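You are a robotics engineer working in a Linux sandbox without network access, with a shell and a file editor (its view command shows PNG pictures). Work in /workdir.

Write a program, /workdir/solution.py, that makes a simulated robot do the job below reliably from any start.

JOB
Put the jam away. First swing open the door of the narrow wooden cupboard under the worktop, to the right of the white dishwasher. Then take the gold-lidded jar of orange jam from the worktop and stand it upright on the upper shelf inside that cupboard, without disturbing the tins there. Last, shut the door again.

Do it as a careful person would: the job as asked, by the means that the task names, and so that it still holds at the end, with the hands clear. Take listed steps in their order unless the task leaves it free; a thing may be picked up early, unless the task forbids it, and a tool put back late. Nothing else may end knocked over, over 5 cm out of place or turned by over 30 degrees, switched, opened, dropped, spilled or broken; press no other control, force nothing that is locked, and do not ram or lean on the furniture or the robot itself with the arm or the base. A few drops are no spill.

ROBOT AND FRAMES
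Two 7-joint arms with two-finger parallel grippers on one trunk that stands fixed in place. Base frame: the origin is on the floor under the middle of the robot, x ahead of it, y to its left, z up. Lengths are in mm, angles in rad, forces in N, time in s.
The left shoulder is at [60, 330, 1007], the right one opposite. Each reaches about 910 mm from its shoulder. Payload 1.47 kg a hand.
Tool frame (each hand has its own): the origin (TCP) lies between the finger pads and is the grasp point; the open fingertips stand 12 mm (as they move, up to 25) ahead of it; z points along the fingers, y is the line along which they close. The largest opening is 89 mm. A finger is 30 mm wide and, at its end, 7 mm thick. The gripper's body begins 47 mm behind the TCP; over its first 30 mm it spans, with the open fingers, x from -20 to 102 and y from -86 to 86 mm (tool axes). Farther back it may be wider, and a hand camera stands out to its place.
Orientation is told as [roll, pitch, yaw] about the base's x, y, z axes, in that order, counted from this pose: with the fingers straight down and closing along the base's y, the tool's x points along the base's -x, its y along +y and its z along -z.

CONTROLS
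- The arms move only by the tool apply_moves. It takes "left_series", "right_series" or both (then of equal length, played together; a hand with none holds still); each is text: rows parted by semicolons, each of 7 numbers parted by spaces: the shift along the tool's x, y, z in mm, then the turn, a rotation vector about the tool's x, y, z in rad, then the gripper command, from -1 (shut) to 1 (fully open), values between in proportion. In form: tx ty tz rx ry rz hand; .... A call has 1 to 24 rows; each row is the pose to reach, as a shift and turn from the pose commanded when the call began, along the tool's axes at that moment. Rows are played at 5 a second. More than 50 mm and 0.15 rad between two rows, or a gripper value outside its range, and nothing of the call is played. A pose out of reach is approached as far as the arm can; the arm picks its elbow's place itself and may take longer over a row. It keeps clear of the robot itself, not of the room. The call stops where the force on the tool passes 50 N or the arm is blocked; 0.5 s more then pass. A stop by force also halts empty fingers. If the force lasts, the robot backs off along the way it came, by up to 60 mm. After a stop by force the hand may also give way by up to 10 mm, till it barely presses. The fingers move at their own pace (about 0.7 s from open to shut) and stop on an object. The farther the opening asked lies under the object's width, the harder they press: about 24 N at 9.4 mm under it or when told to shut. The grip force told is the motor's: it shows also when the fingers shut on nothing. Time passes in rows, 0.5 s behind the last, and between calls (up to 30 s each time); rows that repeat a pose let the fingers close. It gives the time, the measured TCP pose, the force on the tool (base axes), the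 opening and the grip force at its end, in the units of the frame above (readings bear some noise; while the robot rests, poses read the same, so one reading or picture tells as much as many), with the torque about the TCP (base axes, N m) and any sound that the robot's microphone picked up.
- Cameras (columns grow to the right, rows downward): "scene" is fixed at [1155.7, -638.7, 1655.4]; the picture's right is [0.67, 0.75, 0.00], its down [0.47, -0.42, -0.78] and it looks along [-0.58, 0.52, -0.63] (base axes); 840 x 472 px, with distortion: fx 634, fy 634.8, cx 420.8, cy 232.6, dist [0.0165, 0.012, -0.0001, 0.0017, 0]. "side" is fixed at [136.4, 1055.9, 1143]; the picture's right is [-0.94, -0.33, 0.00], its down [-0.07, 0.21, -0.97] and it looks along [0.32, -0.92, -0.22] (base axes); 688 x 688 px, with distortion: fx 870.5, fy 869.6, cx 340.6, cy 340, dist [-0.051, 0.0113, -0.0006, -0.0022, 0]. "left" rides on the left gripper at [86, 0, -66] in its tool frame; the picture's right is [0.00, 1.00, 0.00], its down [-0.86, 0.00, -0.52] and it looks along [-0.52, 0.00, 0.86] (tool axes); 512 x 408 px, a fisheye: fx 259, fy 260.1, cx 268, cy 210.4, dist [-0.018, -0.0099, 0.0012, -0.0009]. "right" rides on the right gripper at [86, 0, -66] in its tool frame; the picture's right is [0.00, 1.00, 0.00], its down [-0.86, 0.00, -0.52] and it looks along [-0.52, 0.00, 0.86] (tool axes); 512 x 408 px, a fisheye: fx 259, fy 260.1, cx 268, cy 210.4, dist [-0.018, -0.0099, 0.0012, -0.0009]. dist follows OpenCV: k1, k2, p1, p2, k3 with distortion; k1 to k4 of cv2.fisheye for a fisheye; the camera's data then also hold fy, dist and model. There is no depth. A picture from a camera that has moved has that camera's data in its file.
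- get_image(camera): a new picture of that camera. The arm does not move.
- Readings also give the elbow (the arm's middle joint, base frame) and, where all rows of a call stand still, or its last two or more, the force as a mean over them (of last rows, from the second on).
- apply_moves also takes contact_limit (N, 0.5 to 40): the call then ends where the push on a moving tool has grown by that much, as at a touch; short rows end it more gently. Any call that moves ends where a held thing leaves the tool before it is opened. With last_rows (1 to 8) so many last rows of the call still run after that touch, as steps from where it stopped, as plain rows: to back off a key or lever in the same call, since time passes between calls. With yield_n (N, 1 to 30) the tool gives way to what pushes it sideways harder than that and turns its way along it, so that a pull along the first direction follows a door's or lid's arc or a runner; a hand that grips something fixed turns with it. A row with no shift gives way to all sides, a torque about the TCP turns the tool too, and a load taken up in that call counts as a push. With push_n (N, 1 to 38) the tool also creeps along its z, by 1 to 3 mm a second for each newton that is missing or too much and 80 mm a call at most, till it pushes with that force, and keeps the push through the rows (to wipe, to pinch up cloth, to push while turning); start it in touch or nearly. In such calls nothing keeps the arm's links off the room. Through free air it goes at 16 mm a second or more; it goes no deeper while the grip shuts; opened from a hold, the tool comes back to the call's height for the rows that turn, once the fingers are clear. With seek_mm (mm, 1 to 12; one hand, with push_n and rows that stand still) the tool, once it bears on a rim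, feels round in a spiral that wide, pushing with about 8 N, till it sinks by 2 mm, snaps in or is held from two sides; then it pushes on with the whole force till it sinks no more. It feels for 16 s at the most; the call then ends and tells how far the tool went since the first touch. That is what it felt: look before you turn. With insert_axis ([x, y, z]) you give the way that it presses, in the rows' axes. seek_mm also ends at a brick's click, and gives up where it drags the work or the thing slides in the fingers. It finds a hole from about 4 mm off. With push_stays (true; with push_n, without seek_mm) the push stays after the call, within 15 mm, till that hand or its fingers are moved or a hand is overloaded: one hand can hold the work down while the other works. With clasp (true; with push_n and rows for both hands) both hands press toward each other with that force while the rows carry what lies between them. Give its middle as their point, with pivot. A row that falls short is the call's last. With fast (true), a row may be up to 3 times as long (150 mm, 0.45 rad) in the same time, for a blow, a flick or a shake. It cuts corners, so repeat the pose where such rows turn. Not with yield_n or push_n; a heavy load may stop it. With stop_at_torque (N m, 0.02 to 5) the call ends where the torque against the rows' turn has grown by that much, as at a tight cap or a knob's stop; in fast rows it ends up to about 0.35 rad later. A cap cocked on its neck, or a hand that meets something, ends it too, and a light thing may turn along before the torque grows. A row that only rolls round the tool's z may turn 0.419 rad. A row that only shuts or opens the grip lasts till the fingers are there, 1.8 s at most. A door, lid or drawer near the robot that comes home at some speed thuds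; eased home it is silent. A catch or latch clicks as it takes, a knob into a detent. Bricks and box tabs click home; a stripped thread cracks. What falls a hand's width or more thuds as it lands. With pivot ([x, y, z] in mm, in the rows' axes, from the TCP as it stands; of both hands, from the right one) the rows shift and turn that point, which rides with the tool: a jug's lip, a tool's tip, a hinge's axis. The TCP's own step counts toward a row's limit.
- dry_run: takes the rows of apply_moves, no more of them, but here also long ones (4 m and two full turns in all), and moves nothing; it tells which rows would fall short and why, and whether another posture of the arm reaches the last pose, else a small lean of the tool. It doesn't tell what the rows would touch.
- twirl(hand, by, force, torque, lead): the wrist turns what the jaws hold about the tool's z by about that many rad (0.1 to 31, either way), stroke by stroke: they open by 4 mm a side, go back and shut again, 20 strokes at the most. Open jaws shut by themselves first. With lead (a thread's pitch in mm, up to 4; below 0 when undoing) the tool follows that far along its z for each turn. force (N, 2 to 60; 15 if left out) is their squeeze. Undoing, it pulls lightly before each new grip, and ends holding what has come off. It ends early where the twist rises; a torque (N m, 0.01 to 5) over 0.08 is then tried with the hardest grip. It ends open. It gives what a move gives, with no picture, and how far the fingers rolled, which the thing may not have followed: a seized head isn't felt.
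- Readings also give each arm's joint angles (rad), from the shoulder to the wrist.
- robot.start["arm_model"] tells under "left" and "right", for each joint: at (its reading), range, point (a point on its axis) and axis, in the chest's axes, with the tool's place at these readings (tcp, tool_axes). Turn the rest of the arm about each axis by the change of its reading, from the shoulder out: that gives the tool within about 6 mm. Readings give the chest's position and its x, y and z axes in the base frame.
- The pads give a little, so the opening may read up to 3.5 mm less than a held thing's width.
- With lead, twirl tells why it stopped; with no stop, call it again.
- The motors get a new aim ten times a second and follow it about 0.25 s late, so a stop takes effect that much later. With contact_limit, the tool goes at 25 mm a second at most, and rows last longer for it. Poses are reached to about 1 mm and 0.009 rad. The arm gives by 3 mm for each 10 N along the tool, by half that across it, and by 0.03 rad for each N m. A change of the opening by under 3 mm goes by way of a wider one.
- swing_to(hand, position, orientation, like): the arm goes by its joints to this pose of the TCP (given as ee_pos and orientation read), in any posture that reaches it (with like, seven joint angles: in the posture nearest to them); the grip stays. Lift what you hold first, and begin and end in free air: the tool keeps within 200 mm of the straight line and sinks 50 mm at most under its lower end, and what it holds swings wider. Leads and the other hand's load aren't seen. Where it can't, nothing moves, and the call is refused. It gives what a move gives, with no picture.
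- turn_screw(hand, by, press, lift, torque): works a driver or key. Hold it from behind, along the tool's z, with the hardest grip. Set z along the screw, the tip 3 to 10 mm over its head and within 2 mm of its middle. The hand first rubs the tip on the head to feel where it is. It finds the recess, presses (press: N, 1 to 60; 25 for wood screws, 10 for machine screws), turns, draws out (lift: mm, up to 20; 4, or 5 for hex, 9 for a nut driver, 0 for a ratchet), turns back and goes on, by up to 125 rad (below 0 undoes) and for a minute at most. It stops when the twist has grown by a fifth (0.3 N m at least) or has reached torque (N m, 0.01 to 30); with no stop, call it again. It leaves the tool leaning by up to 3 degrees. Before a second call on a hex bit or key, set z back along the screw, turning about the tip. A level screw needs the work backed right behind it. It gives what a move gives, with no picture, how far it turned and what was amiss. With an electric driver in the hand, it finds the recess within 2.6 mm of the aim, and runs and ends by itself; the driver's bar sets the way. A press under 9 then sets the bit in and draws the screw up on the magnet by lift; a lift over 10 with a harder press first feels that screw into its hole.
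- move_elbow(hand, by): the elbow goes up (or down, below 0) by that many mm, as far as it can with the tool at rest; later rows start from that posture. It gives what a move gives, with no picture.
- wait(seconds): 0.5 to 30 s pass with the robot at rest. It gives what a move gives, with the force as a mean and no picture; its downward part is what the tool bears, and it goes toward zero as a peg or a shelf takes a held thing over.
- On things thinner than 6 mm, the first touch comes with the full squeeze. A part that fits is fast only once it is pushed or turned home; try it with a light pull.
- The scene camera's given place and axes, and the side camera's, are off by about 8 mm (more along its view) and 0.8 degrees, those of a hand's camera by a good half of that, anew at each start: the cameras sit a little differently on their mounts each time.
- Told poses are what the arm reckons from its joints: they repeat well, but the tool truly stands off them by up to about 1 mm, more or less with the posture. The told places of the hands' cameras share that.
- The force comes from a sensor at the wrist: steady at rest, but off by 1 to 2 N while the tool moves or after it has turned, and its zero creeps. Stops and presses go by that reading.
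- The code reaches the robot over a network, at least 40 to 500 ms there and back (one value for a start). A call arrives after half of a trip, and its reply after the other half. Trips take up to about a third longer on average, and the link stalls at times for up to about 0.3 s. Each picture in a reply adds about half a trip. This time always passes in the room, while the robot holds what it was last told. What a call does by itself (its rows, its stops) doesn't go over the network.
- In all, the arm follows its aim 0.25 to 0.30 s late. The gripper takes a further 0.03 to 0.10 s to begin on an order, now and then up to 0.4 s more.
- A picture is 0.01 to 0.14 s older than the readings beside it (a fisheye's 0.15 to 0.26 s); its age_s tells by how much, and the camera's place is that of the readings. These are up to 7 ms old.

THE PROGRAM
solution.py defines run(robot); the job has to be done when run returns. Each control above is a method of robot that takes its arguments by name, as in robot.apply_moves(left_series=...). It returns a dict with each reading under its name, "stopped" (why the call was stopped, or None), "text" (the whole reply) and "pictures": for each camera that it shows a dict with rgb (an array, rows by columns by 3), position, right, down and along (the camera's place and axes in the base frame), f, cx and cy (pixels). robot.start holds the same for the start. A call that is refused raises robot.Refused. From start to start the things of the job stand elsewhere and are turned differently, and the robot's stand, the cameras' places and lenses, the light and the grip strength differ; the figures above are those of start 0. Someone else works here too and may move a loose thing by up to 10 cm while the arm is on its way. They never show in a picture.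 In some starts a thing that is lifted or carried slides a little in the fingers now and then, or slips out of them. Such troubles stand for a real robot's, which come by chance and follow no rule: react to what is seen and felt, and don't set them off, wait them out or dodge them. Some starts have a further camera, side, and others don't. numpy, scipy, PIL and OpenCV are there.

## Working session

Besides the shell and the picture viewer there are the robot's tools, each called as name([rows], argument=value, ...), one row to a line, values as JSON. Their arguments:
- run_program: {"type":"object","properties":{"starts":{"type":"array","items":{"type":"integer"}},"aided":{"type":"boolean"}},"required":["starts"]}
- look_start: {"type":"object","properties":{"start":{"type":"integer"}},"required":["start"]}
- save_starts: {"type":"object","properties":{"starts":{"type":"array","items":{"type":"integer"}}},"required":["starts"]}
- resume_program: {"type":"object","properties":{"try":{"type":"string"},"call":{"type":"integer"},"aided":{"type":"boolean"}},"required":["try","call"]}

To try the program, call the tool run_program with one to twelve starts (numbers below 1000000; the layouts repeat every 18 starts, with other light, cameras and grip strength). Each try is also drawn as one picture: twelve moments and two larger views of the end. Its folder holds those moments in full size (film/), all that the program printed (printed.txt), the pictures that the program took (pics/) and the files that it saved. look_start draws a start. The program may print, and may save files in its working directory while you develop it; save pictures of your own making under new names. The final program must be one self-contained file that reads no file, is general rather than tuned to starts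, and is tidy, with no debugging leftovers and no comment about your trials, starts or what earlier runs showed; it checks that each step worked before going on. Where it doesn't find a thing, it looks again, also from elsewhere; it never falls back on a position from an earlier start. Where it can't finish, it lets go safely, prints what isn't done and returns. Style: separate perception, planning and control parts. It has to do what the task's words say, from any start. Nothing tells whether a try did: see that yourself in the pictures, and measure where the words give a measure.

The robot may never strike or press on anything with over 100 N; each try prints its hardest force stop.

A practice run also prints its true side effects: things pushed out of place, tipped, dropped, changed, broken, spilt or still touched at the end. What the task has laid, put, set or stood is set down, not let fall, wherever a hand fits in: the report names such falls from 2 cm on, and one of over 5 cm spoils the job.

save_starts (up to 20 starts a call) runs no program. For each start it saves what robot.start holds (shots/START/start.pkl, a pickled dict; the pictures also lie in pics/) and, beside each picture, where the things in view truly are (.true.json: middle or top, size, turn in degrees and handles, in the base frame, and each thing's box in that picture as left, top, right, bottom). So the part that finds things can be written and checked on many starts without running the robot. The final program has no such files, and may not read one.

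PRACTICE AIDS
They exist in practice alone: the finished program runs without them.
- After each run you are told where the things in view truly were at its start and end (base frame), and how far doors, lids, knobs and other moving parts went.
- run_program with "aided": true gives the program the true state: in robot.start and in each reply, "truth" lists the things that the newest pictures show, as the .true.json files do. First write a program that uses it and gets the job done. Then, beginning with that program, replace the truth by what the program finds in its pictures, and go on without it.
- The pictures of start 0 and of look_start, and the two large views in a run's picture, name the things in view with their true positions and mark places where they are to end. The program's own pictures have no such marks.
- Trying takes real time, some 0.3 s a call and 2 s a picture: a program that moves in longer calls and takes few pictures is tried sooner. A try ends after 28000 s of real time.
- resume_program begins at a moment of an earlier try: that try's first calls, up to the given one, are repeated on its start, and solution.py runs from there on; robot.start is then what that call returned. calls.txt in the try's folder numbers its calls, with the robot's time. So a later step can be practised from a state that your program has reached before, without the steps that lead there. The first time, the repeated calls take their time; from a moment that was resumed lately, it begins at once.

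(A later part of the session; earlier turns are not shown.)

```bash
cd /workdir && for f in common data tsee t1 t2 t3 tplan summ montage rect; do echo "#### $f"; cat dev/$f.py; done
```

```text
#### common
import pickle,json,glob,numpy as np,cv2
from scipy.spatial.transform import Rotation as Rot
np.set_printoptions(precision=2,suppress=True,linewidth=160)
def load(i): return pickle.load(open(f'/workdir/shots/{i}/start.pkl','rb'))
def truth(i):
    seen={}
    for f in glob.glob(f'/workdir/shots/{i}/pics/*.true.json'):
        for t in json.load(open(f))['things']: seen[t['name']]=t
    return seen
def kframe(i):
    t=truth(i)['end cupboard door']
    p=np.array(t['pivot']);h=np.array(t['handles'][0]);d=h-p
    yaw=np.arctan2(d[1],d[0])-np.arctan2(-412,-40)
    yaw=np.radians(round(np.degrees(yaw)/5)*5)
    return p[0],p[1],yaw
def Kd(c):
    return np.array([[c['f'],0,c['cx']],[0,c.get('fy',c['f']),c['cy']],[0,0,1.]]),np.array(c.get('dist',[0,0,0,0,0]),float)
def axes(c): return np.array([c['right'],c['down'],c['along']],float)
def rays(c,px):
    K,d=Kd(c);px=np.array(px,float).reshape(-1,1,2)
    n=(cv2.fisheye.undistortPoints(px,K,d) if c.get('model')=='fisheye' else cv2.undistortPoints(px,K,d)).reshape(-1,2)
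    r=np.c_[n,np.ones(len(n))]@axes(c)
    return r/np.linalg.norm(r,axis=1)[:,None]
def onplane(c,px,ax,val):
    r=rays(c,px);p=np.array(c['position'])
    return p+r*((val-p[ax])/r[:,ax])[:,None]
def proj(c,P):
    K,d=Kd(c);Q=(np.array(P,float).reshape(-1,3)-np.array(c['position']))@axes(c).T
    if c.get('model')=='fisheye':
        r=np.hypot(Q[:,0],Q[:,1])+1e-9;t=np.arctan2(r,Q[:,2]);t2=t*t
        td=t*(1+t2*(d[0]+t2*(d[1]+t2*(d[2]+t2*d[3]))))
        return np.c_[K[0,0]*td*Q[:,0]/r+K[0,2],K[1,1]*td*Q[:,1]/r+K[1,2]]
    return cv2.projectPoints(Q,np.zeros(3),np.zeros(3),K,d)[0].reshape(-1,2)
def tri(obs):
    A=np.zeros((3,3));b=np.zeros(3)
    for c,px in obs:
        r=rays(c,[px])[0];M=np.eye(3)-np.outer(r,r);A+=M;b+=M@np.array(c['position'])
    return np.linalg.solve(A,b)
def pic(path):
    c=json.load(open(path.replace('.png','.json')));c['rgb']=cv2.imread(path)[:,:,::-1].copy();return c
#### data
from common import *
import re,os
def run_pics(d):
    """list of (phase, index in phase, view, door, jar, tilt, path)"""
    f=d+'/log.txt' if os.path.exists(d+'/log.txt') else d+'/printed.txt'
    fs=[p for p in sorted(glob.glob(d+'/pics/*.png')) if not os.path.basename(p).startswith('000_')]
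    out=[];ph='';k=0;door=0;jar=None;tilt=0
    for l in open(f):
        if l.startswith('=='): ph=l.split()[1];k=0
        m=re.search(r'door=([\d.-]+)',l)
        if m: door=float(m[1])
        m=re.search(r'jar=(\[.*?\]),(\d+)',l)
        if m: jar=np.array(eval(m[1]));tilt=int(m[2])
        m=re.search(r'#\d+ \w+ \w t [\d.]+ (\[.*?\]).* op ([\d.-]+)',l)
        if m: tcp=np.array(eval(m[1]));op=float(m[2])
        if 'get_image' in l:
            p=fs.pop(0);out.append(dict(phase=ph,k=k,path=p,door=door,jar=jar,tilt=tilt,tcp=tcp,op=op,cam=p[:-4].split('_')[-1]));k+=1
    return out
def start_of(d): return int(d.split('start')[-1])
#### tsee
import sys,time,glob
from common import load,truth,kframe,pic
from data import run_pics,start_of
exec(open('../src/a_model.py').read()+open('../src/b_see.py').read()+open('../src/c_plan.py').read())
np.set_printoptions(precision=1,suppress=True,linewidth=200)
CAM=np.array([[0,1,0],[-.856,0,-.517],[-.517,0,.856]])
def sviews(i,cams=('left','right','scene','side')):
    s=load(i)
    return [View(n,p,(np.array(s[n+'_ee_pos']),Rotation.from_euler('xyz',s[n+'_orientation']).as_matrix()@FINGERS_DOWN) if n in HANDS else None) for n,p in s['pictures'].items() if n in cams]
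def rview(p):
    c=pic(p['path']);A=np.array([c['right'],c['down'],c['along']])
    v=View(p['cam'],c,(p['tcp'],A.T@CAM) if p['cam'] in HANDS else None);v.rgb=c['rgb'];return v
def err(c,i):
    t=Cupboard(*kframe(i));return np.r_[(t.to_local(c.to_base(HANDLE))-HANDLE)[:2],(c.yaw-t.yaw)/DEG]
from montage import montage
def draw(rgb,outlines,reach=4,z=2):
    im=cv2.resize(rgb[:,:,::-1],None,fx=z,fy=z,interpolation=cv2.INTER_CUBIC)
    for o in outlines:
        t=Trace(o,reach);px,_=o.view.project(t.points(o));ex,_=o.view.project(o.view.position+100*t.rays@o.view.axes)
        for p,e,x,f in zip(px,ex,t.expected,t.found):
            if x: cv2.circle(im,tuple(((p+.5)*z).astype(int).tolist()),2,(0,200,0) if f else (0,0,255),-1)
            if f: cv2.circle(im,tuple(((e+.5)*z).astype(int).tolist()),1,(255,0,255),-1)
    return im
#### t1
from tsee import *
E=[];M=[]
for i in range(int(sys.argv[1]),36,2):
    t=time.time();vs=sviews(i,('left','right','scene'));r=find_cupboard(vs);t1=time.time();f=fit_cupboard(vs,r)
    print(i,err(r,i),err(f[0],i) if f else None,*( [f[1][h]*[1,1,1,57,57,57] for h in HANDS] if f else []),'%.1f %.1f'%(t1-t,time.time()-t1),flush=True)
    if f: E.append(err(f[0],i));M+=[f[1][h]*[1,1,1,570,570,570] for h in HANDS]
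print(np.mean(E,0),np.std(E,0),np.mean(M,0),np.std(M,0))
#### t2
from tsee import *
ims=[]
for i in map(int,sys.argv[1:]):
    vs=sviews(i,('left','right','scene'));c,m=fit_cupboard(vs,find_cupboard(vs));print(err(c,i),m['scene'])
    for v in vs:
        v=v.mounted(m[v.camera]);ims.append(draw(load(i)['pictures'][v.camera]['rgb'],[door_outline(v,c)]+worktop_outlines(v,c)+finger_outlines(v)))
cv2.imwrite('o.png',montage(ims,3,620))
#### t3
import tsee
from tsee import *
R=[]
runs={start_of(d):d for d in glob.glob('../runs/00[45]*')}
for i in list(runs)+list(range(18,30)):
    vs=sviews(i)
    if i in runs:
        ps=run_pics(runs[i]);vs+=[rview(p) for p in ps if p['phase']=='handle' and abs(p['door'])<0.1]
    cams=sorted({v.camera for v in vs});c=Cupboard(*kframe(i))
    def outl(n):
        tsee.WORKTOP=((n[0],n[1],n[2]),(620,2000,900.));tsee.DOOR=((n[3],n[4],n[5]),(n[3]+18,n[6],866));tsee.FINGER_PAD=((-n[7],n[8],-20),(n[7],n[9],n[10]))
        m=dict(zip(cams,n[11:].reshape(-1,6)));o=[]
        for v in vs:
            v=v.mounted(m[v.camera]);o+=[door_outline(v,c)]+worktop_outlines(v,c)+finger_outlines(v)
        return o
    g=np.r_[-26,-460,868,0,-447,151,0,14.5,44.4,50.4,12,np.zeros(6*len(cams))]
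    sp=np.concatenate([[5,5,5,1,5,10,5,1,.3,1,1]]+[HAND_MOUNT_SPREAD if k in HANDS else FIXED_MOUNT_SPREAD for k in cams])
    n,t=fit_outlines(outl,g,sp,(12,8,6,4,3));R.append(n[:11])
    if i in runs: print(i,n[:11],t.sum(0))
print(np.median(R[:9],0),np.median(R,0),np.std(R,0),sep='\n')
#### tplan
import sys,time,types,collections,os
from common import load,truth,kframe
src=open('../src/a_model.py').read()+open('../src/c_plan.py').read()
WHY=collections.Counter()
src=src.replace("                    alive = alive[(miss < 2)","                    why(routes[0].hand,name,index,miss,slack[alive]<=0.08,np.minimum(moved - arm.low, arm.high - moved),gaps[alive]-4)\n                    alive = alive[(miss < 2)")
src=src.replace("        return costs\n","        k=(costs+[r.cost for r in routes]).argmin();TIGHT[routes[0].hand]=' '.join(f'{NAMES[j]}={gaps[k,j]:.0f}' for j in range(len(NAMES)) if gaps[k,j]<25)+f' sl={slack[k]:.2f} tr={travel[k]:.0f}'\n        return costs\n")
TIGHT={}
NAMES='f f f link link body body neck box cam stalk j7 j7b w w w fa1 fa2 fa3 fa4 el el ua ua'.split()
def why(h,name,index,miss,lim,sl,g):
    if not os.environ.get('V'): return
    for k in range(len(miss)):
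        r='miss' if miss[k]>=2 else f'q{sl[k].argmin()+1}' if lim[k] else NAMES[g[k].argmin()] if g[k].min()<=0 else None
        if r: WHY[f'{h[0]}:{name}{index if name!="swing" else ""}:{r}']+=1
exec(src)
np.set_printoptions(precision=1,suppress=True,linewidth=200)
def job(s,cup,jar):
    arms={h:Kinematics(s['arm_model'][h],np.array(s['chest position'])) for h in HANDS};out=[]
    st={h:np.array(s[h+'_joint angles']) for h in HANDS}
    def do(name,routes,cup,jar,info=lambda r:''):
        if name not in os.environ.get('D','HELJeh'): return
        routes=list(routes)
        for h in HANDS:
            t=time.time();WHY.clear();pl=Planner(arms,h,cup,jar);r=pl.rank([x for x in routes if x.hand==h],st[h])
            if name in os.environ.get('V',''): out.append('      '+' '.join(f'{k}={v}' for k,v in WHY.most_common(12)))
            if r: out.append(f'  {name} {h[0]} n={len(r)} c={r[0].cost:.1f} {info(r[0])} q={r[0].posture} {TIGHT[h]} path={pl.joint_path(st[h],r[0].posture) is not None} {time.time()-t:.1f}s')
    do('H',handle_routes(cup,AJAR),cup,jar,lambda r:np.round([wrap(r['take'][0][3]-cup.yaw)/DEG,wrap(r['swing'][-1][3]-cup.yaw+AJAR)/DEG,r['take'][0][4]/DEG]));cup=replace(cup,door=AJAR)
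    do('E',edge_routes(cup,WIDE_OPEN),cup,jar);cup=replace(cup,door=WIDE_OPEN)
    do('L',look_routes(cup.to_base([[-150,-300,830],[-150,-200,830]]),cup.to_base([120,-230,SHELF_Z])),cup,jar)
    spots=[(85,-320,k*DEG,abs(k*DEG)) for k in (-30,-15,0,15)]
    do('J',jar_routes(cup,jar,spots,{h:a.shoulder for h,a in arms.items()}),cup,jar,lambda r:np.round([wrap(r[k][0][3]-np.pi-cup.yaw)/DEG for k in('take','carry','stand')]+[90-r['stand'][0][4]/DEG]))
    do('e',edge_routes(cup,AJAR),cup,None);cup=replace(cup,door=AJAR)
    do('h',handle_routes(cup,0),cup,None)
    return '\n'.join(out)
if __name__=='__main__':
  for i in map(int,sys.argv[1:]):
    s=load(i);j=truth(i)['apricot jam jar']['centre']
    print(i,job(s,Cupboard(*kframe(i)),Jar(np.array([j[0],j[1],900.]),UP)),flush=True)
#### summ
import re,sys,numpy as np
for f in sys.argv[1:]:
    L=open(f).read().splitlines()
    mx=0;rel=[];dq=0;w=''
    for l in L:
        m=re.search(r'#(\d+) (\w+) (\w) t [\d.]+ (\[.*?\]) F (\[.*?\]) T (\[.*?\]) op ([\d.-]+) ([\d.-]+)',l)
        if not m: continue
        F=np.linalg.norm(eval(m[5]))
        if F>mx: mx=F;w=m[1]
        d=re.search(r'dq ([\d.]+)',l)
        if d: dq=max(dq,float(d[1]))
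        j=re.search(r'jar=(\[.*?\]),(\d+)',l)
        if j and 60<float(m[7])<75: 
            d=np.array(eval(j[1]))-eval(m[4]);rel.append(f'({np.hypot(*d[:2]):.0f},{d[2]:.0f},t{j[2]},{m[7]},{m[8]})')
    print(f.split('/')[1],f'maxF {mx:.0f} at #{w} dq {dq}',''.join(l.split()[1][0] for l in L if l.startswith('route')),*rel)
#### montage
import sys,cv2,numpy as np
def montage(ims,cols,w,labels=None):
    out=[]
    h=max(int(i.shape[0]*w/i.shape[1]) for i in ims)
    for k,i in enumerate(ims):
        r=cv2.resize(i,(w,int(i.shape[0]*w/i.shape[1])),interpolation=cv2.INTER_AREA)
        c=np.zeros((h,w,3),np.uint8); c[:r.shape[0]]=r
        if labels: cv2.putText(c,str(labels[k]),(4,18),0,0.6,(0,255,255),2)
        out.append(c)
    while len(out)%cols: out.append(np.zeros_like(out[0]))
    return np.vstack([np.hstack(out[i:i+cols]) for i in range(0,len(out),cols)])
if __name__=='__main__':
    o,cols,w=sys.argv[1],int(sys.argv[2]),int(sys.argv[3])
    fs=sys.argv[4:]
    cv2.imwrite(o,montage([cv2.imread(f) for f in fs],cols,w,[f.replace('shots/','').replace('/pics/',' ').replace('.png','')[-22:] for f in fs]))
#### rect
from common import *
def warp(c,P):
    px=proj(c,P.reshape(-1,3)).reshape(P.shape[:2]+(2,)).astype(np.float32)
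    im=cv2.remap(c['rgb'].astype(np.float32),px[...,0],px[...,1],cv2.INTER_LINEAR,borderValue=(np.nan,)*3)
    z=(P-np.array(c['position']))@np.array(c['along'])
    im[z<0]=np.nan
    return im
def grid(o,a,b,na,nb):
    return np.array(o,float)+np.arange(na)[None,:,None]*np.array(a,float)+np.arange(nb)[:,None,None]*np.array(b,float)
def ticks(im,a0,da,b0,db,step=50):
    im=np.ascontiguousarray(np.nan_to_num(im).clip(0,255).astype(np.uint8)[:,:,::-1])
    for k in range(im.shape[1]):
        v=a0+k*da
        if abs(v%step)<1e-6: cv2.line(im,(k,0),(k,6),(255,0,255));cv2.putText(im,str(int(v)),(k-12,18),0,0.35,(255,0,255))
    for k in range(im.shape[0]):
        v=b0+k*db
        if abs(v%step)<1e-6: cv2.line(im,(0,k),(6,k),(255,0,255));cv2.putText(im,str(int(v)),(8,k+4),0,0.35,(255,0,255))
    return im
if __name__=='__main__':
  A=[];B=[];C=[]
  for i in range(18):
    s=load(i);x,y,a=kframe(i);R=Rot.from_euler('z',a).as_matrix();o=np.array([x,y,0])
    for n,c in s['pictures'].items():
        if n in('left','right'): A.append(warp(c,grid([300,600,740],[0,-1,0],[-1,0,0],1200,300)))
        B.append(warp(c,grid([650,100,900],[0,-1,0],[-1,0,0],600,750)@R.T+o))
        if (R.T@(c['position']-o))[0]<-200: C.append(warp(c,grid([0,100,950],[0,-1,0],[0,0,-1],600,850)@R.T+o))
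  A=ticks(np.nanmedian(A,0),600,-1,300,-1);B=ticks(np.nanmedian(B,0),100,-1,650,-1);C=ticks(np.nanmedian(C,0),100,-1,950,-1)
  cv2.imwrite('o.png',np.vstack([A,np.hstack([np.vstack([B,np.zeros((100,600,3),np.uint8)]),C])]))
```

```bash
cd /workdir && ls runs/005_start9 runs/005_start9/pics runs/005_start9/film && cat runs/005_start9/log.txt | cut -c1-260 | head -150
```

```text
runs/005_start9:
calls.txt
film
film.png
log.txt
pics
printed.txt
solution.py

runs/005_start9/film:
00_0s.png
01_11s.png
02_29s.png
03_43s.png
04_59s.png
05_74s.png
06_91s.png
07_105s.png
08_129s.png
09_147s.png
10_179s.png
11_199s.png

runs/005_start9/pics:
000_left.json
000_left.png
000_right.json
000_right.png
000_scene.json
000_scene.png
000_side.json
000_side.png
011_left.json
011_left.png
014_left.json
014_left.png
026_left.json
026_left.png
028_left.json
028_left.png
037_right.json
037_right.png
051_right.json
051_right.png
060_right.json
060_right.png
062_scene.json
062_scene.png
067_right.json
067_right.png
069_right.json
069_right.png
072_right.json
072_right.png
074_right.json
074_right.png
076_right.json
076_right.png
080_right.json
080_right.png
083_right.json
083_right.png
086_right.json
086_right.png
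089_right.json
089_right.png
095_right.json
095_right.png
107_right.json
107_right.png
112_right.json
112_right.png
114_right.json
114_right.png
125_right.json
125_right.png
127_right.json
127_right.png
== handle
route right 0.1 [ 0.9  -0.96 -0.74  1.75 -0.69  2.08 -2.32]
  #1 swing r t 3.9 [339.5, -396.8, 1208.3] F [0.7, -0.2, -0.6] T [0.03, 0.1, 0.0] op 88.8 0.0 q [ 1.01 -0.8  -0.58  1.8  -0.46  1.99 -2.38] dq 0.02   door=0.0 jar=[630.0, -136.0, 951.0],0
  #2 swing r t 5.0 [299.5, -559.9, 1179.7] F [1.1, -0.6, -1.3] T [0.08, 0.17, 0.01] op 88.8 0.1 q [ 0.87 -0.94 -0.75  1.76 -0.67  2.06 -2.34] dq 0.03   door=0.0 jar=[630.0, -136.0, 951.0],0
  #3 dry_run right every row is in reach door=0.0 jar=[630.0, -136.0, 951.0],0
route left 4.5 [ 0.49  1.16  1.84  0.76 -1.73  1.97 -1.92]
  #4 swing l t 7.9 [389.4, -25.6, 1139.7] F [-0.2, -0.6, -0.6] T [0.1, -0.05, 0.0] op 88.8 0.2 q [ 0.59  0.18  0.48  1.36 -0.43  1.78 -2.34] dq 0.01   door=0.0 jar=[630.0, -136.0, 951.0],0
  #5 swing l t 9.3 [386.5, -125.3, 1117.7] F [0.2, -0.8, -1.0] T [0.14, -0.02, 0.04] op 88.8 0.0 q [ 0.55  0.51  0.95  1.16 -0.87  1.85 -2.2 ] dq 0.01   door=0.0 jar=[630.0, -136.0, 951.0],0
  #6 swing l t 10.6 [412.3, -187.4, 1112.9] F [0.0, -0.6, -0.7] T [0.08, -0.03, 0.02] op 88.8 0.1 q [ 0.54  0.8   1.31  0.96 -1.23  1.88 -2.07] dq 0.08   door=0.0 jar=[630.0, -136.0, 951.0],0
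  #7 swing l t 12.0 [498.8, -186.2, 1069.8] F [0.0, -0.1, -0.6] T [0.02, -0.03, 0.0] op 88.8 0.1 q [ 0.48  1.14  1.8   0.77 -1.68  1.95 -1.91] dq 0.05   door=0.0 jar=[630.0, -136.0, 951.0],0
  #8 dry_run left every row is in reach door=0.0 jar=[630.0, -136.0, 951.0],0
  #9 get_image left  door=0.0 jar=[630.0, -136.0, 951.0],0
  #10 apply l t 16.0 [498.8, -185.9, 805.0] F [1.0, 0.0, -0.9] T [-0.01, -0.01, 0.0] op 88.8 0.0 q [ 0.17  1.39  1.36  1.7  -2.25  1.62 -1.23]    door=0.0 jar=[630.0, -136.0, 951.0],0
  #11 get_image left  door=0.0 jar=[630.0, -136.0, 951.0],0
  #12 apply l t 17.9 [498.8, -185.9, 805.2] F [0.9, -0.2, -0.8] T [0.0, 0.0, 0.01] op 42.0 0.0 q [ 0.17  1.39  1.36  1.7  -2.25  1.62 -1.23]    door=0.0 jar=[630.0, -136.0, 951.0],0
  #13 apply l t 20.3 [569.6, -185.6, 744.2] F [0.6, 0.2, -0.7] T [-0.03, -0.02, -0.03] op 42.0 0.0 q [ 0.2   1.51  1.27  1.46 -2.35  1.44 -1.31]    door=0.0 jar=[630.0, -136.0, 951.0],0
  #14 apply l t 21.6 [568.9, -186.8, 744.8] F [0.5, -2.4, -0.2] T [0.0, 0.0, -0.02] op 10.8 27.8 q [ 0.2   1.51  1.27  1.46 -2.35  1.44 -1.31]    door=0.1 jar=[630.0, -136.0, 951.0],0
  #15 apply l t 25.1 [470.6, -163.4, 744.6] F [-1.2, -3.9, -0.3] T [-0.03, -0.13, 0.03] op 10.8 28.3 q [ 0.01  1.4   1.24  1.93 -2.41  1.41 -1.24]    door=14.0 jar=[630.0, -136.0, 951.0],0
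  #16 apply l t 28.6 [385.4, -119.7, 744.1] F [-2.5, -4.3, -0.4] T [-0.12, -0.16, 0.02] op 10.8 27.6 q [-0.17  1.31  1.23  2.3  -2.5   1.34 -1.21]    door=27.3 jar=[630.0, -136.0, 951.0],0
  #17 apply l t 30.0 [385.6, -119.7, 744.2] F [0.1, -0.4, -0.4] T [0.02, -0.02, 0.04] op 41.7 0.0 q [-0.17  1.31  1.23  2.3  -2.5   1.34 -1.21]    door=27.2 jar=[630.0, -136.0, 951.0],0
  #18 apply l t 32.5 [324.6, -87.7, 804.7] F [0.0, -0.3, -0.3] T [0.01, -0.02, 0.04] op 41.7 0.1 q [-0.27  1.21  1.43  2.54 -2.33  1.47 -1.17]    door=27.2 jar=[630.0, -136.0, 951.0],0
  #19 apply l t 33.8 [324.6, -87.7, 804.7] F [0.2, -0.3, -0.4] T [0.0, -0.01, 0.02] op 88.8 0.1 q [-0.27  1.21  1.43  2.54 -2.33  1.47 -1.17]    door=27.2 jar=[630.0, -136.0, 951.0],0
  #20 get_image left  door=27.2 jar=[630.0, -136.0, 951.0],0
  #21 apply l t 37.4 [324.3, -87.6, 1069.3] F [-0.9, -0.4, 0.1] T [0.06, -0.13, 0.04] op 88.8 0.0 q [-0.2   1.11  2.07  1.85 -1.23  1.82 -1.82]    door=27.2 jar=[630.0, -136.0, 951.0],0
  #22 get_image left  door=27.2 jar=[630.0, -136.0, 951.0],0
== edge
route left 0.4 [-1.62  1.35  2.66  1.66 -1.    2.57 -1.09]
  #23 swing l t 42.5 [463.2, 247.1, 1137.7] F [-0.1, 0.3, 1.2] T [-0.03, -0.01, -0.01] op 88.8 0.1 q [-0.97  1.18  2.33  1.76 -1.07  2.13 -1.49] dq 0.07   door=27.2 jar=[630.0, -136.0, 951.0],0
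  #24 swing l t 44.2 [299.3, 559.6, 1179.9] F [-0.1, 1.6, 2.4] T [-0.2, -0.03, -0.01] op 88.8 0.0 q [-1.7   1.32  2.62  1.67 -0.97  2.51 -1.13] dq 0.07   door=27.2 jar=[630.0, -136.0, 951.0],0
  #25 dry_run left every row is in reach door=27.2 jar=[630.0, -136.0, 951.0],0
route right 1.4 [ 0.68 -0.   -0.13  1.75 -0.    1.4  -0.55]
  #26 swing r t 48.6 [415.4, -323.0, 1208.2] F [1.7, -0.5, -1.2] T [0.05, 0.24, -0.02] op 88.8 0.0 q [ 0.74 -0.46 -0.42  1.76 -0.33  1.72 -1.46] dq 0.03   door=27.2 jar=[630.0, -136.0, 951.0],0
  #27 swing r t 50.7 [468.2, -81.4, 1070.0] F [1.8, -0.4, -1.3] T [0.04, 0.27, 0.0] op 88.8 0.1 q [ 0.77  0.   -0.22  1.75 -0.    1.4  -0.55] dq 0.09   door=27.2 jar=[630.0, -136.0, 951.0],0
  #28 dry_run right every row is in reach door=27.2 jar=[630.0, -136.0, 951.0],0
  #29 get_image right  door=27.2 jar=[630.0, -136.0, 951.0],0
  #30 apply r t 53.7 [468.2, -81.5, 951.6] F [1.8, -0.1, -1.0] T [0.0, 0.27, 0.01] op 88.8 0.0 q [ 0.75  0.05 -0.21  2.03  0.01  1.07 -0.56]    door=27.2 jar=[630.0, -136.0, 951.0],0
  #31 apply r t 56.1 [468.7, -81.7, 861.9] F [1.7, -0.2, -1.5] T [0.01, 0.25, 0.01] op 88.8 0.0 q [ 0.73  0.17 -0.19  2.16  0.04  0.82 -0.58]    door=27.2 jar=[630.0, -136.0, 951.0],0
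  #32 apply r t 57.6 [468.5, -81.6, 861.6] F [1.9, 0.2, -1.4] T [0.21, 0.18, 0.07] op 18.0 27.7 q [ 0.73  0.17 -0.19  2.16  0.04  0.82 -0.58]    door=27.0 jar=[630.0, -136.0, 951.0],0
  #33 apply r t 58.7 [468.5, -81.6, 861.6] F [1.9, -0.3, -1.1] T [0.04, 0.28, 0.0] op 24.9 0.1 q [ 0.73  0.17 -0.19  2.16  0.04  0.82 -0.58]    door=27.0 jar=[630.0, -136.0, 951.0],0
  #34 apply r t 63.2 [321.4, 52.6, 861.7] F [2.4, -0.7, -1.7] T [0.09, 0.35, 0.01] op 24.9 0.0 q [ 0.98  0.12 -0.01  2.22  0.    0.8   0.46]    door=61.2 jar=[630.0, -136.0, 951.0],0
  #35 apply r t 67.8 [275.2, 246.2, 862.0] F [2.3, -0.1, -2.2] T [-0.01, 0.34, 0.01] op 24.9 0.0 q [ 1.2   0.59  0.01  1.53 -0.01  1.03  1.31]    door=95.5 jar=[630.0, -136.0, 951.0],0
  #36 apply r t 69.1 [275.0, 246.3, 862.2] F [2.2, -0.1, -1.9] T [0.02, 0.37, 0.13] op 18.0 28.3 q [ 1.2   0.59  0.01  1.53 -0.01  1.02  1.31]    door=94.9 jar=[630.0, -136.0, 951.0],0
  #37 apply r t 70.3 [275.0, 246.1, 862.0] F [2.1, -0.5, -2.0] T [0.06, 0.3, 0.01] op 88.8 0.1 q [ 1.2   0.59  0.01  1.53 -0.01  1.02  1.31]    door=94.9 jar=[630.0, -136.0, 951.0],0
  #38 apply r t 73.6 [274.9, 246.0, 1069.9] F [2.5, -0.1, -2.1] T [0.01, 0.36, 0.0] op 88.8 0.1 q [ 1.2   0.56  0.03  0.98 -0.02  1.61  1.31]    door=94.9 jar=[630.0, -136.0, 951.0],0
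  #39 get_image right  door=94.9 jar=[630.0, -136.0, 951.0],0
== look
route right 1.0 [ 0.12 -0.    0.84  2.13 -1.49  1.    2.02]
  #40 swing r t 78.6 [392.1, 171.9, 1060.4] F [2.0, -0.6, -2.4] T [0.03, 0.19, -0.01] op 88.8 0.1 q [ 0.93  0.42  0.23  1.26 -0.38  1.46  1.48] dq 0.01   door=94.9 jar=[630.0, -136.0, 951.0],0
  #41 swing r t 79.9 [467.1, 103.3, 1068.5] F [1.7, 0.5, -2.6] T [-0.15, 0.0, -0.1] op 88.8 0.2 q [ 0.67  0.28  0.42  1.55 -0.75  1.3   1.66] dq 0.01   door=94.9 jar=[630.0, -136.0, 951.0],0
  #42 swing r t 81.2 [503.2, 54.9, 1081.3] F [1.5, 0.1, -2.9] T [-0.1, -0.21, -0.06] op 88.8 0.1 q [ 0.42  0.14  0.61  1.84 -1.12  1.15  1.84] dq 0.03   door=94.9 jar=[630.0, -136.0, 951.0],0
  #43 swing r t 82.5 [504.7, 26.3, 1069.5] F [1.2, 0.0, -3.0] T [-0.06, -0.37, -0.03] op 88.8 0.0 q [ 0.4  -0.    0.57  2.13 -1.49  0.99  2.02] dq 0.27   door=94.9 jar=[630.0, -136.0, 951.0],0
  #44 dry_run right every row is in reach door=94.9 jar=[630.0, -136.0, 951.0],0
  #45 apply r t 86.9 [504.7, 26.3, 690.1] F [0.6, 0.3, -2.9] T [-0.07, -0.39, -0.06] op 88.8 0.1 q [ 0.62  0.95  0.39  1.99 -2.09  1.36  2.76]    door=94.9 jar=[630.0, -136.0, 951.0],0
  #46 get_image right  door=94.9 jar=[630.0, -136.0, 951.0],0
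INSIDE tea tin [  94. -202.  575.] [74.0, 74.0, 113.0] -77.0
INSIDE tea tin [ 258. -253.  575.] [74.0, 74.0, 113.0] -90.0
  #47 apply r t 91.2 [504.6, 26.3, 1069.8] F [1.4, 0.3, -3.1] T [-0.07, -0.37, -0.08] op 88.8 0.0 q [ 0.42 -0.    0.55  2.13 -1.49  0.99  2.02]    door=94.9 jar=[630.0, -136.0, 951.0],0
  #48 get_image scene  door=94.9 jar=[630.0, -136.0, 951.0],0
== jar
route right 3.1 [-0.1   0.47  1.2   1.83 -1.56  1.78  2.09]
  #49 swing r t 98.0 [538.8, -10.2, 1057.5] F [0.8, 0.7, -3.1] T [-0.22, -0.36, -0.15] op 88.8 0.0 q [ 0.19  0.22  0.84  1.99 -1.52  1.37  2.06] dq 0.04   door=94.9 jar=[630.0, -136.0, 951.0],0
  #50 swing r t 99.3 [561.0, -75.8, 1069.6] F [0.8, 0.8, -3.4] T [-0.36, -0.31, -0.17] op 88.8 0.1 q [-0.07  0.43  1.14  1.83 -1.52  1.74  2.1 ] dq 0.06   door=94.9 jar=[630.0, -136.0, 951.0],0
  #51 dry_run right every row is in reach door=94.9 jar=[630.0, -136.0, 951.0],0
  #52 get_image right  door=94.9 jar=[630.0, -136.0, 951.0],0
  #53 apply r t 101.7 [561.0, -76.0, 999.3] F [1.0, 0.1, -3.2] T [-0.31, -0.28, -0.11] op 88.8 0.1 q [-0.01  0.55  1.08  1.9  -1.59  1.75  2.24]    door=94.9 jar=[630.0, -136.0, 951.0],0
  #54 get_image right  door=94.9 jar=[630.0, -136.0, 951.0],0
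  #55 apply r t 104.6 [624.7, -131.5, 953.6] F [1.0, 0.4, -3.1] T [-0.31, -0.27, -0.14] op 88.8 0.1 q [-0.1   0.61  0.96  1.91 -1.73  1.6   2.25]    door=94.9 jar=[630.0, -136.0, 951.0],0
  #56 get_image right  door=94.9 jar=[630.0, -136.0, 951.0],0
  #57 apply r t 106.4 [624.7, -131.2, 953.7] F [0.8, 0.2, -3.2] T [-0.31, -0.29, -0.1] op 70.8 27.7 q [-0.09  0.61  0.96  1.91 -1.73  1.6   2.25]    door=94.9 jar=[630.0, -136.0, 951.0],0
  #58 get_image right  door=94.9 jar=[630.0, -136.0, 951.0],0
  #59 apply r t 108.4 [624.9, -131.5, 1002.5] F [0.8, 0.1, -8.6] T [-0.29, -0.28, -0.09] op 70.8 28.0 q [-0.15  0.53  1.02  1.88 -1.67  1.59  2.16]    door=94.9 jar=[630.0, -136.0, 1000.0],0
  #60 get_image right  door=94.9 jar=[630.0, -136.0, 1000.0],0
  #61 apply r t 112.3 [509.7, -26.7, 855.8] F [1.2, 0.3, -8.2] T [-0.22, -0.27, -0.12] op 70.8 28.1 q [ 0.19  0.76  0.94  2.04 -1.76  1.73  2.5 ]    door=94.9 jar=[516.0, -30.0, 854.0],0
  #62 apply r t 115.9 [584.4, -27.0, 619.9] F [1.2, 0.3, -8.3] T [-0.22, -0.29, -0.12] op 70.8 28.2 q [ 0.39  1.38  0.61  1.52 -2.1   1.61  2.6 ]    door=94.9 jar=[590.0, -31.0, 618.0],0
  #63 get_image right  door=94.9 jar=[590.0, -31.0, 618.0],0
  #64 apply r t 120.0 [694.4, -90.5, 595.3] F [0.4, 0.2, -8.7] T [-0.25, -0.31, -0.05] op 70.8 27.7 q [ 0.28  1.5   0.52  1.25 -2.22  1.37  2.48]    door=94.9 jar=[700.0, -94.0, 593.0],0
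  #65 get_image right  door=94.9 jar=[700.0, -94.0, 593.0],0
  #66 apply r t 124.4 [694.4, -90.0, 572.6] F [0.4, 0.3, -3.3] T [0.06, 0.03, 0.0] op 70.8 28.2 q [ 0.3   1.57  0.51  1.16 -2.23  1.35  2.49]  stopped in row 18 (right hand): the force on the tool changed by as much as was asked; the commanded pose now lies on
stopped in row 18 (right hand): the force on the tool changed by as much as was asked; the commanded pose now lies on the row's line, as far along as the tool got
  #67 apply r t 126.1 [694.2, -90.2, 571.7] F [0.3, -0.2, 0.3] T [0.03, 0.05, -0.01] op 88.5 0.0 q [ 0.3   1.57  0.5   1.16 -2.23  1.35  2.49]    door=94.9 jar=[700.0, -94.0, 570.0],0
  #68 get_image right  door=94.9 jar=[700.0, -94.0, 570.0],0
  #69 apply r t 129.4 [583.6, -28.5, 619.6] F [0.5, -0.1, 0.2] T [0.02, 0.05, -0.04] op 88.5 0.0 q [ 0.39  1.38  0.6   1.52 -2.09  1.6   2.61]    door=94.9 jar=[700.0, -94.0, 570.0],0
  #70 get_image right  door=94.9 jar=[700.0, -94.0, 570.0],0
  #71 apply r t 134.6 [509.3, -27.0, 1069.2] F [0.1, 0.0, 0.3] T [0.03, 0.05, -0.01] op 88.5 0.1 q [-0.1   0.29  1.24  1.98 -1.47  1.6   2.1 ]    door=94.9 jar=[700.0, -94.0, 570.0],0
== edge
route right 1.3 [ 0.66  0.82  1.22  0.93 -0.78  1.78  1.63]
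  #72 swing r t 139.4 [419.2, 127.1, 1074.0] F [0.8, 0.1, 1.0] T [0.02, 0.19, -0.03] op 88.5 0.1 q [ 0.3   0.53  1.17  1.46 -1.09  1.66  1.84] dq 0.05   door=94.9 jar=[700.0, -94.0, 570.0],0
  #73 swing r t 141.0 [276.2, 245.6, 1069.9] F [1.2, -0.5, 1.0] T [0.08, 0.18, 0.01] op 88.5 0.1 q [ 0.66  0.82  1.21  0.93 -0.77  1.77  1.62] dq 0.01   door=94.9 jar=[700.0, -94.0, 570.0],0
  #74 dry_run right every row is in reach door=94.9 jar=[700.0, -94.0, 570.0],0
  #75 get_image right  door=94.9 jar=[700.0, -94.0, 570.0],0
  #76 apply r t 144.8 [275.7, 246.8, 951.9] F [1.1, -0.5, 1.4] T [0.08, 0.16, 0.01] op 88.5 0.0 q [ 0.49  0.85  1.18  1.33 -0.78  1.45  1.71]    door=94.9 jar=[700.0, -94.0, 570.0],0
  #77 apply r t 147.3 [275.2, 246.5, 862.0] F [1.7, -0.4, 1.5] T [0.06, 0.26, 0.02] op 88.5 0.0 q [ 0.47  0.94  1.11  1.47 -0.86  1.27  1.76]    door=94.9 jar=[700.0, -94.0, 570.0],0
  #78 apply r t 148.8 [275.2, 246.5, 862.1] F [1.9, -0.4, 1.9] T [-0.1, 0.3, 0.04] op 18.0 27.5 q [ 0.47  0.94  1.11  1.47 -0.86  1.27  1.76]    door=95.0 jar=[700.0, -94.0, 570.0],0
  #79 apply r t 149.8 [275.2, 246.5, 862.1] F [1.3, -0.9, 1.5] T [0.13, 0.2, 0.01] op 24.9 0.1 q [ 0.47  0.94  1.11  1.47 -0.86  1.27  1.76]    door=95.0 jar=[700.0, -94.0, 570.0],0
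  #80 apply r t 154.3 [321.7, 53.6, 862.3] F [1.1, -0.1, 1.8] T [0.03, 0.18, 0.01] op 24.9 0.1 q [-0.36  0.81  1.51  2.15 -0.91  1.14  1.11]    door=60.6 jar=[700.0, -94.0, 570.0],0
  #81 apply r t 158.8 [468.9, -81.2, 862.6] F [0.6, -0.7, 1.5] T [0.11, 0.09, 0.01] op 24.9 0.0 q [-0.74  1.    1.56  2.07 -1.06  1.29  0.16]    door=26.9 jar=[700.0, -94.0, 570.0],0
  #82 apply r t 159.8 [468.9, -81.3, 862.6] F [1.0, -0.7, 1.7] T [0.08, 0.14, -0.03] op 18.0 28.1 q [-0.74  0.99  1.56  2.07 -1.06  1.29  0.16]    door=27.0 jar=[700.0, -94.0, 570.0],0
  #83 apply r t 161.3 [468.9, -81.2, 862.6] F [0.9, -0.6, 1.9] T [0.09, 0.14, 0.01] op 88.8 0.1 q [-0.74  0.99  1.56  2.07 -1.06  1.29  0.16]    door=27.0 jar=[700.0, -94.0, 570.0],0
  #84 apply r t 164.6 [468.6, -80.9, 1070.2] F [1.2, -0.7, 1.5] T [0.1, 0.19, 0.01] op 88.8 0.0 q [-0.73  0.8   1.85  1.69 -0.77  1.69  0.02]    door=27.0 jar=[700.0, -94.0, 570.0],0
  #85 get_image right  door=27.0 jar=[700.0, -94.0, 570.0],0
== handle
route right 4.7 [-0.63  1.14  2.31  2.11 -1.01  2.04 -0.98]
  #86 swing r t 170.1 [381.6, -71.0, 1061.2] F [0.5, -0.7, 1.9] T [0.13, 0.11, 0.0] op 88.8 0.0 q [-0.67  0.98  2.08  1.9  -0.9   1.88 -0.47] dq 0.01   door=27.0 jar=[700.0, -94.0, 570.0],0
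  #87 swing r t 171.6 [323.9, -88.5, 1070.4] F [-0.3, -0.8, 3.1] T [0.18, 0.08, 0.04] op 88.8 0.0 q [-0.66  1.12  2.31  2.12 -1.    2.02 -0.99] dq 0.02   door=27.0 jar=[700.0, -94.0, 570.0],0
  #88 dry_run right every row is in reach door=27.0 jar=[700.0, -94.0, 570.0],0
  #89 get_image right  door=27.0 jar=[700.0, -94.0, 570.0],0
  #90 apply r t 175.6 [324.5, -88.1, 805.4] F [0.0, -1.0, 3.0] T [0.26, 0.34, 0.11] op 88.8 0.0 q [-0.24  0.9   1.49  2.57 -1.59  1.78 -0.4 ]    door=27.0 jar=[700.0, -94.0, 570.0],0
  #91 get_image right  door=27.0 jar=[700.0, -94.0, 570.0],0
  #92 apply r t 177.0 [324.5, -88.3, 805.3] F [0.2, -0.9, 3.0] T [0.24, 0.35, 0.1] op 42.0 0.1 q [-0.25  0.9   1.49  2.57 -1.59  1.78 -0.4 ]    door=27.0 jar=[700.0, -94.0, 570.0],0
  #93 apply r t 179.5 [387.3, -120.4, 745.1] F [0.1, -0.9, 3.0] T [0.24, 0.35, 0.1] op 42.0 0.1 q [-0.31  0.94  1.24  2.55 -1.87  1.65 -0.44]    door=27.0 jar=[700.0, -94.0, 570.0],0
  #94 apply r t 180.8 [386.9, -120.6, 745.2] F [-0.6, -0.4, -0.2] T [-0.05, -0.03, -0.03] op 10.8 27.5 q [-0.31  0.94  1.24  2.56 -1.87  1.65 -0.44]    door=27.0 jar=[700.0, -94.0, 570.0],0
  #95 apply r t 186.2 [545.6, -183.1, 744.9] F [5.6, -1.0, 0.1] T [-0.01, 0.0, 0.04] op 10.8 28.2 q [-0.74  0.84  1.06  2.44 -2.46  1.01 -0.9 ]    door=3.3 jar=[700.0, -94.0, 570.0],0
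  #96 apply r t 190.3 [569.2, -186.5, 745.1] F [-0.4, -1.4, -0.5] T [-0.11, 0.05, -0.03] op 10.8 28.8 q [-0.76  0.87  1.02  2.36 -2.53  0.9  -0.96]  stopped in row 17 (right hand): the force on the tool changed by as much as was asked; the commanded pose now l
stopped in row 17 (right hand): the force on the tool changed by as much as was asked; the commanded pose now lies on the row's line, as far along as the tool got
  #97 apply r t 191.6 [569.3, -186.0, 745.5] F [0.2, -0.5, 0.0] T [0.05, 0.02, 0.06] op 41.7 0.0 q [-0.76  0.86  1.02  2.36 -2.53  0.9  -0.96]    door=0.0 jar=[700.0, -94.0, 570.0],0
  #98 apply r t 194.1 [498.9, -185.8, 804.9] F [0.1, -0.1, -0.3] T [0.02, -0.01, 0.02] op 41.7 0.0 q [-1.01  0.57  1.34  2.62 -2.35  0.83 -0.89]    door=0.0 jar=[700.0, -94.0, 570.0],0
  #99 apply r t 195.3 [499.0, -185.8, 804.8] F [0.3, -0.1, -0.3] T [0.01, 0.0, 0.01] op 88.8 0.1 q [-1.01  0.57  1.34  2.62 -2.35  0.83 -0.89]    door=0.0 jar=[700.0, -94.0, 570.0],0
  #100 get_image right  door=0.0 jar=[700.0, -94.0, 570.0],0
  #101 apply r t 199.0 [499.6, -185.5, 1070.6] F [-0.3, 0.0, 0.4] T [0.01, -0.03, 0.0] op 88.8 0.1 q [-1.42  0.64  2.11  2.03 -0.73  1.32 -2.28]    door=0.0 jar=[700.0, -94.0, 570.0],0
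  #102 get_image right  door=0.0 jar=[700.0, -94.0, 570.0],0
```

```bash
cd /workdir && python3 dev/montage.py dev/o.png 6 330 $(ls runs/005_start9/pics/*.png)
```

```text
(no output)
```

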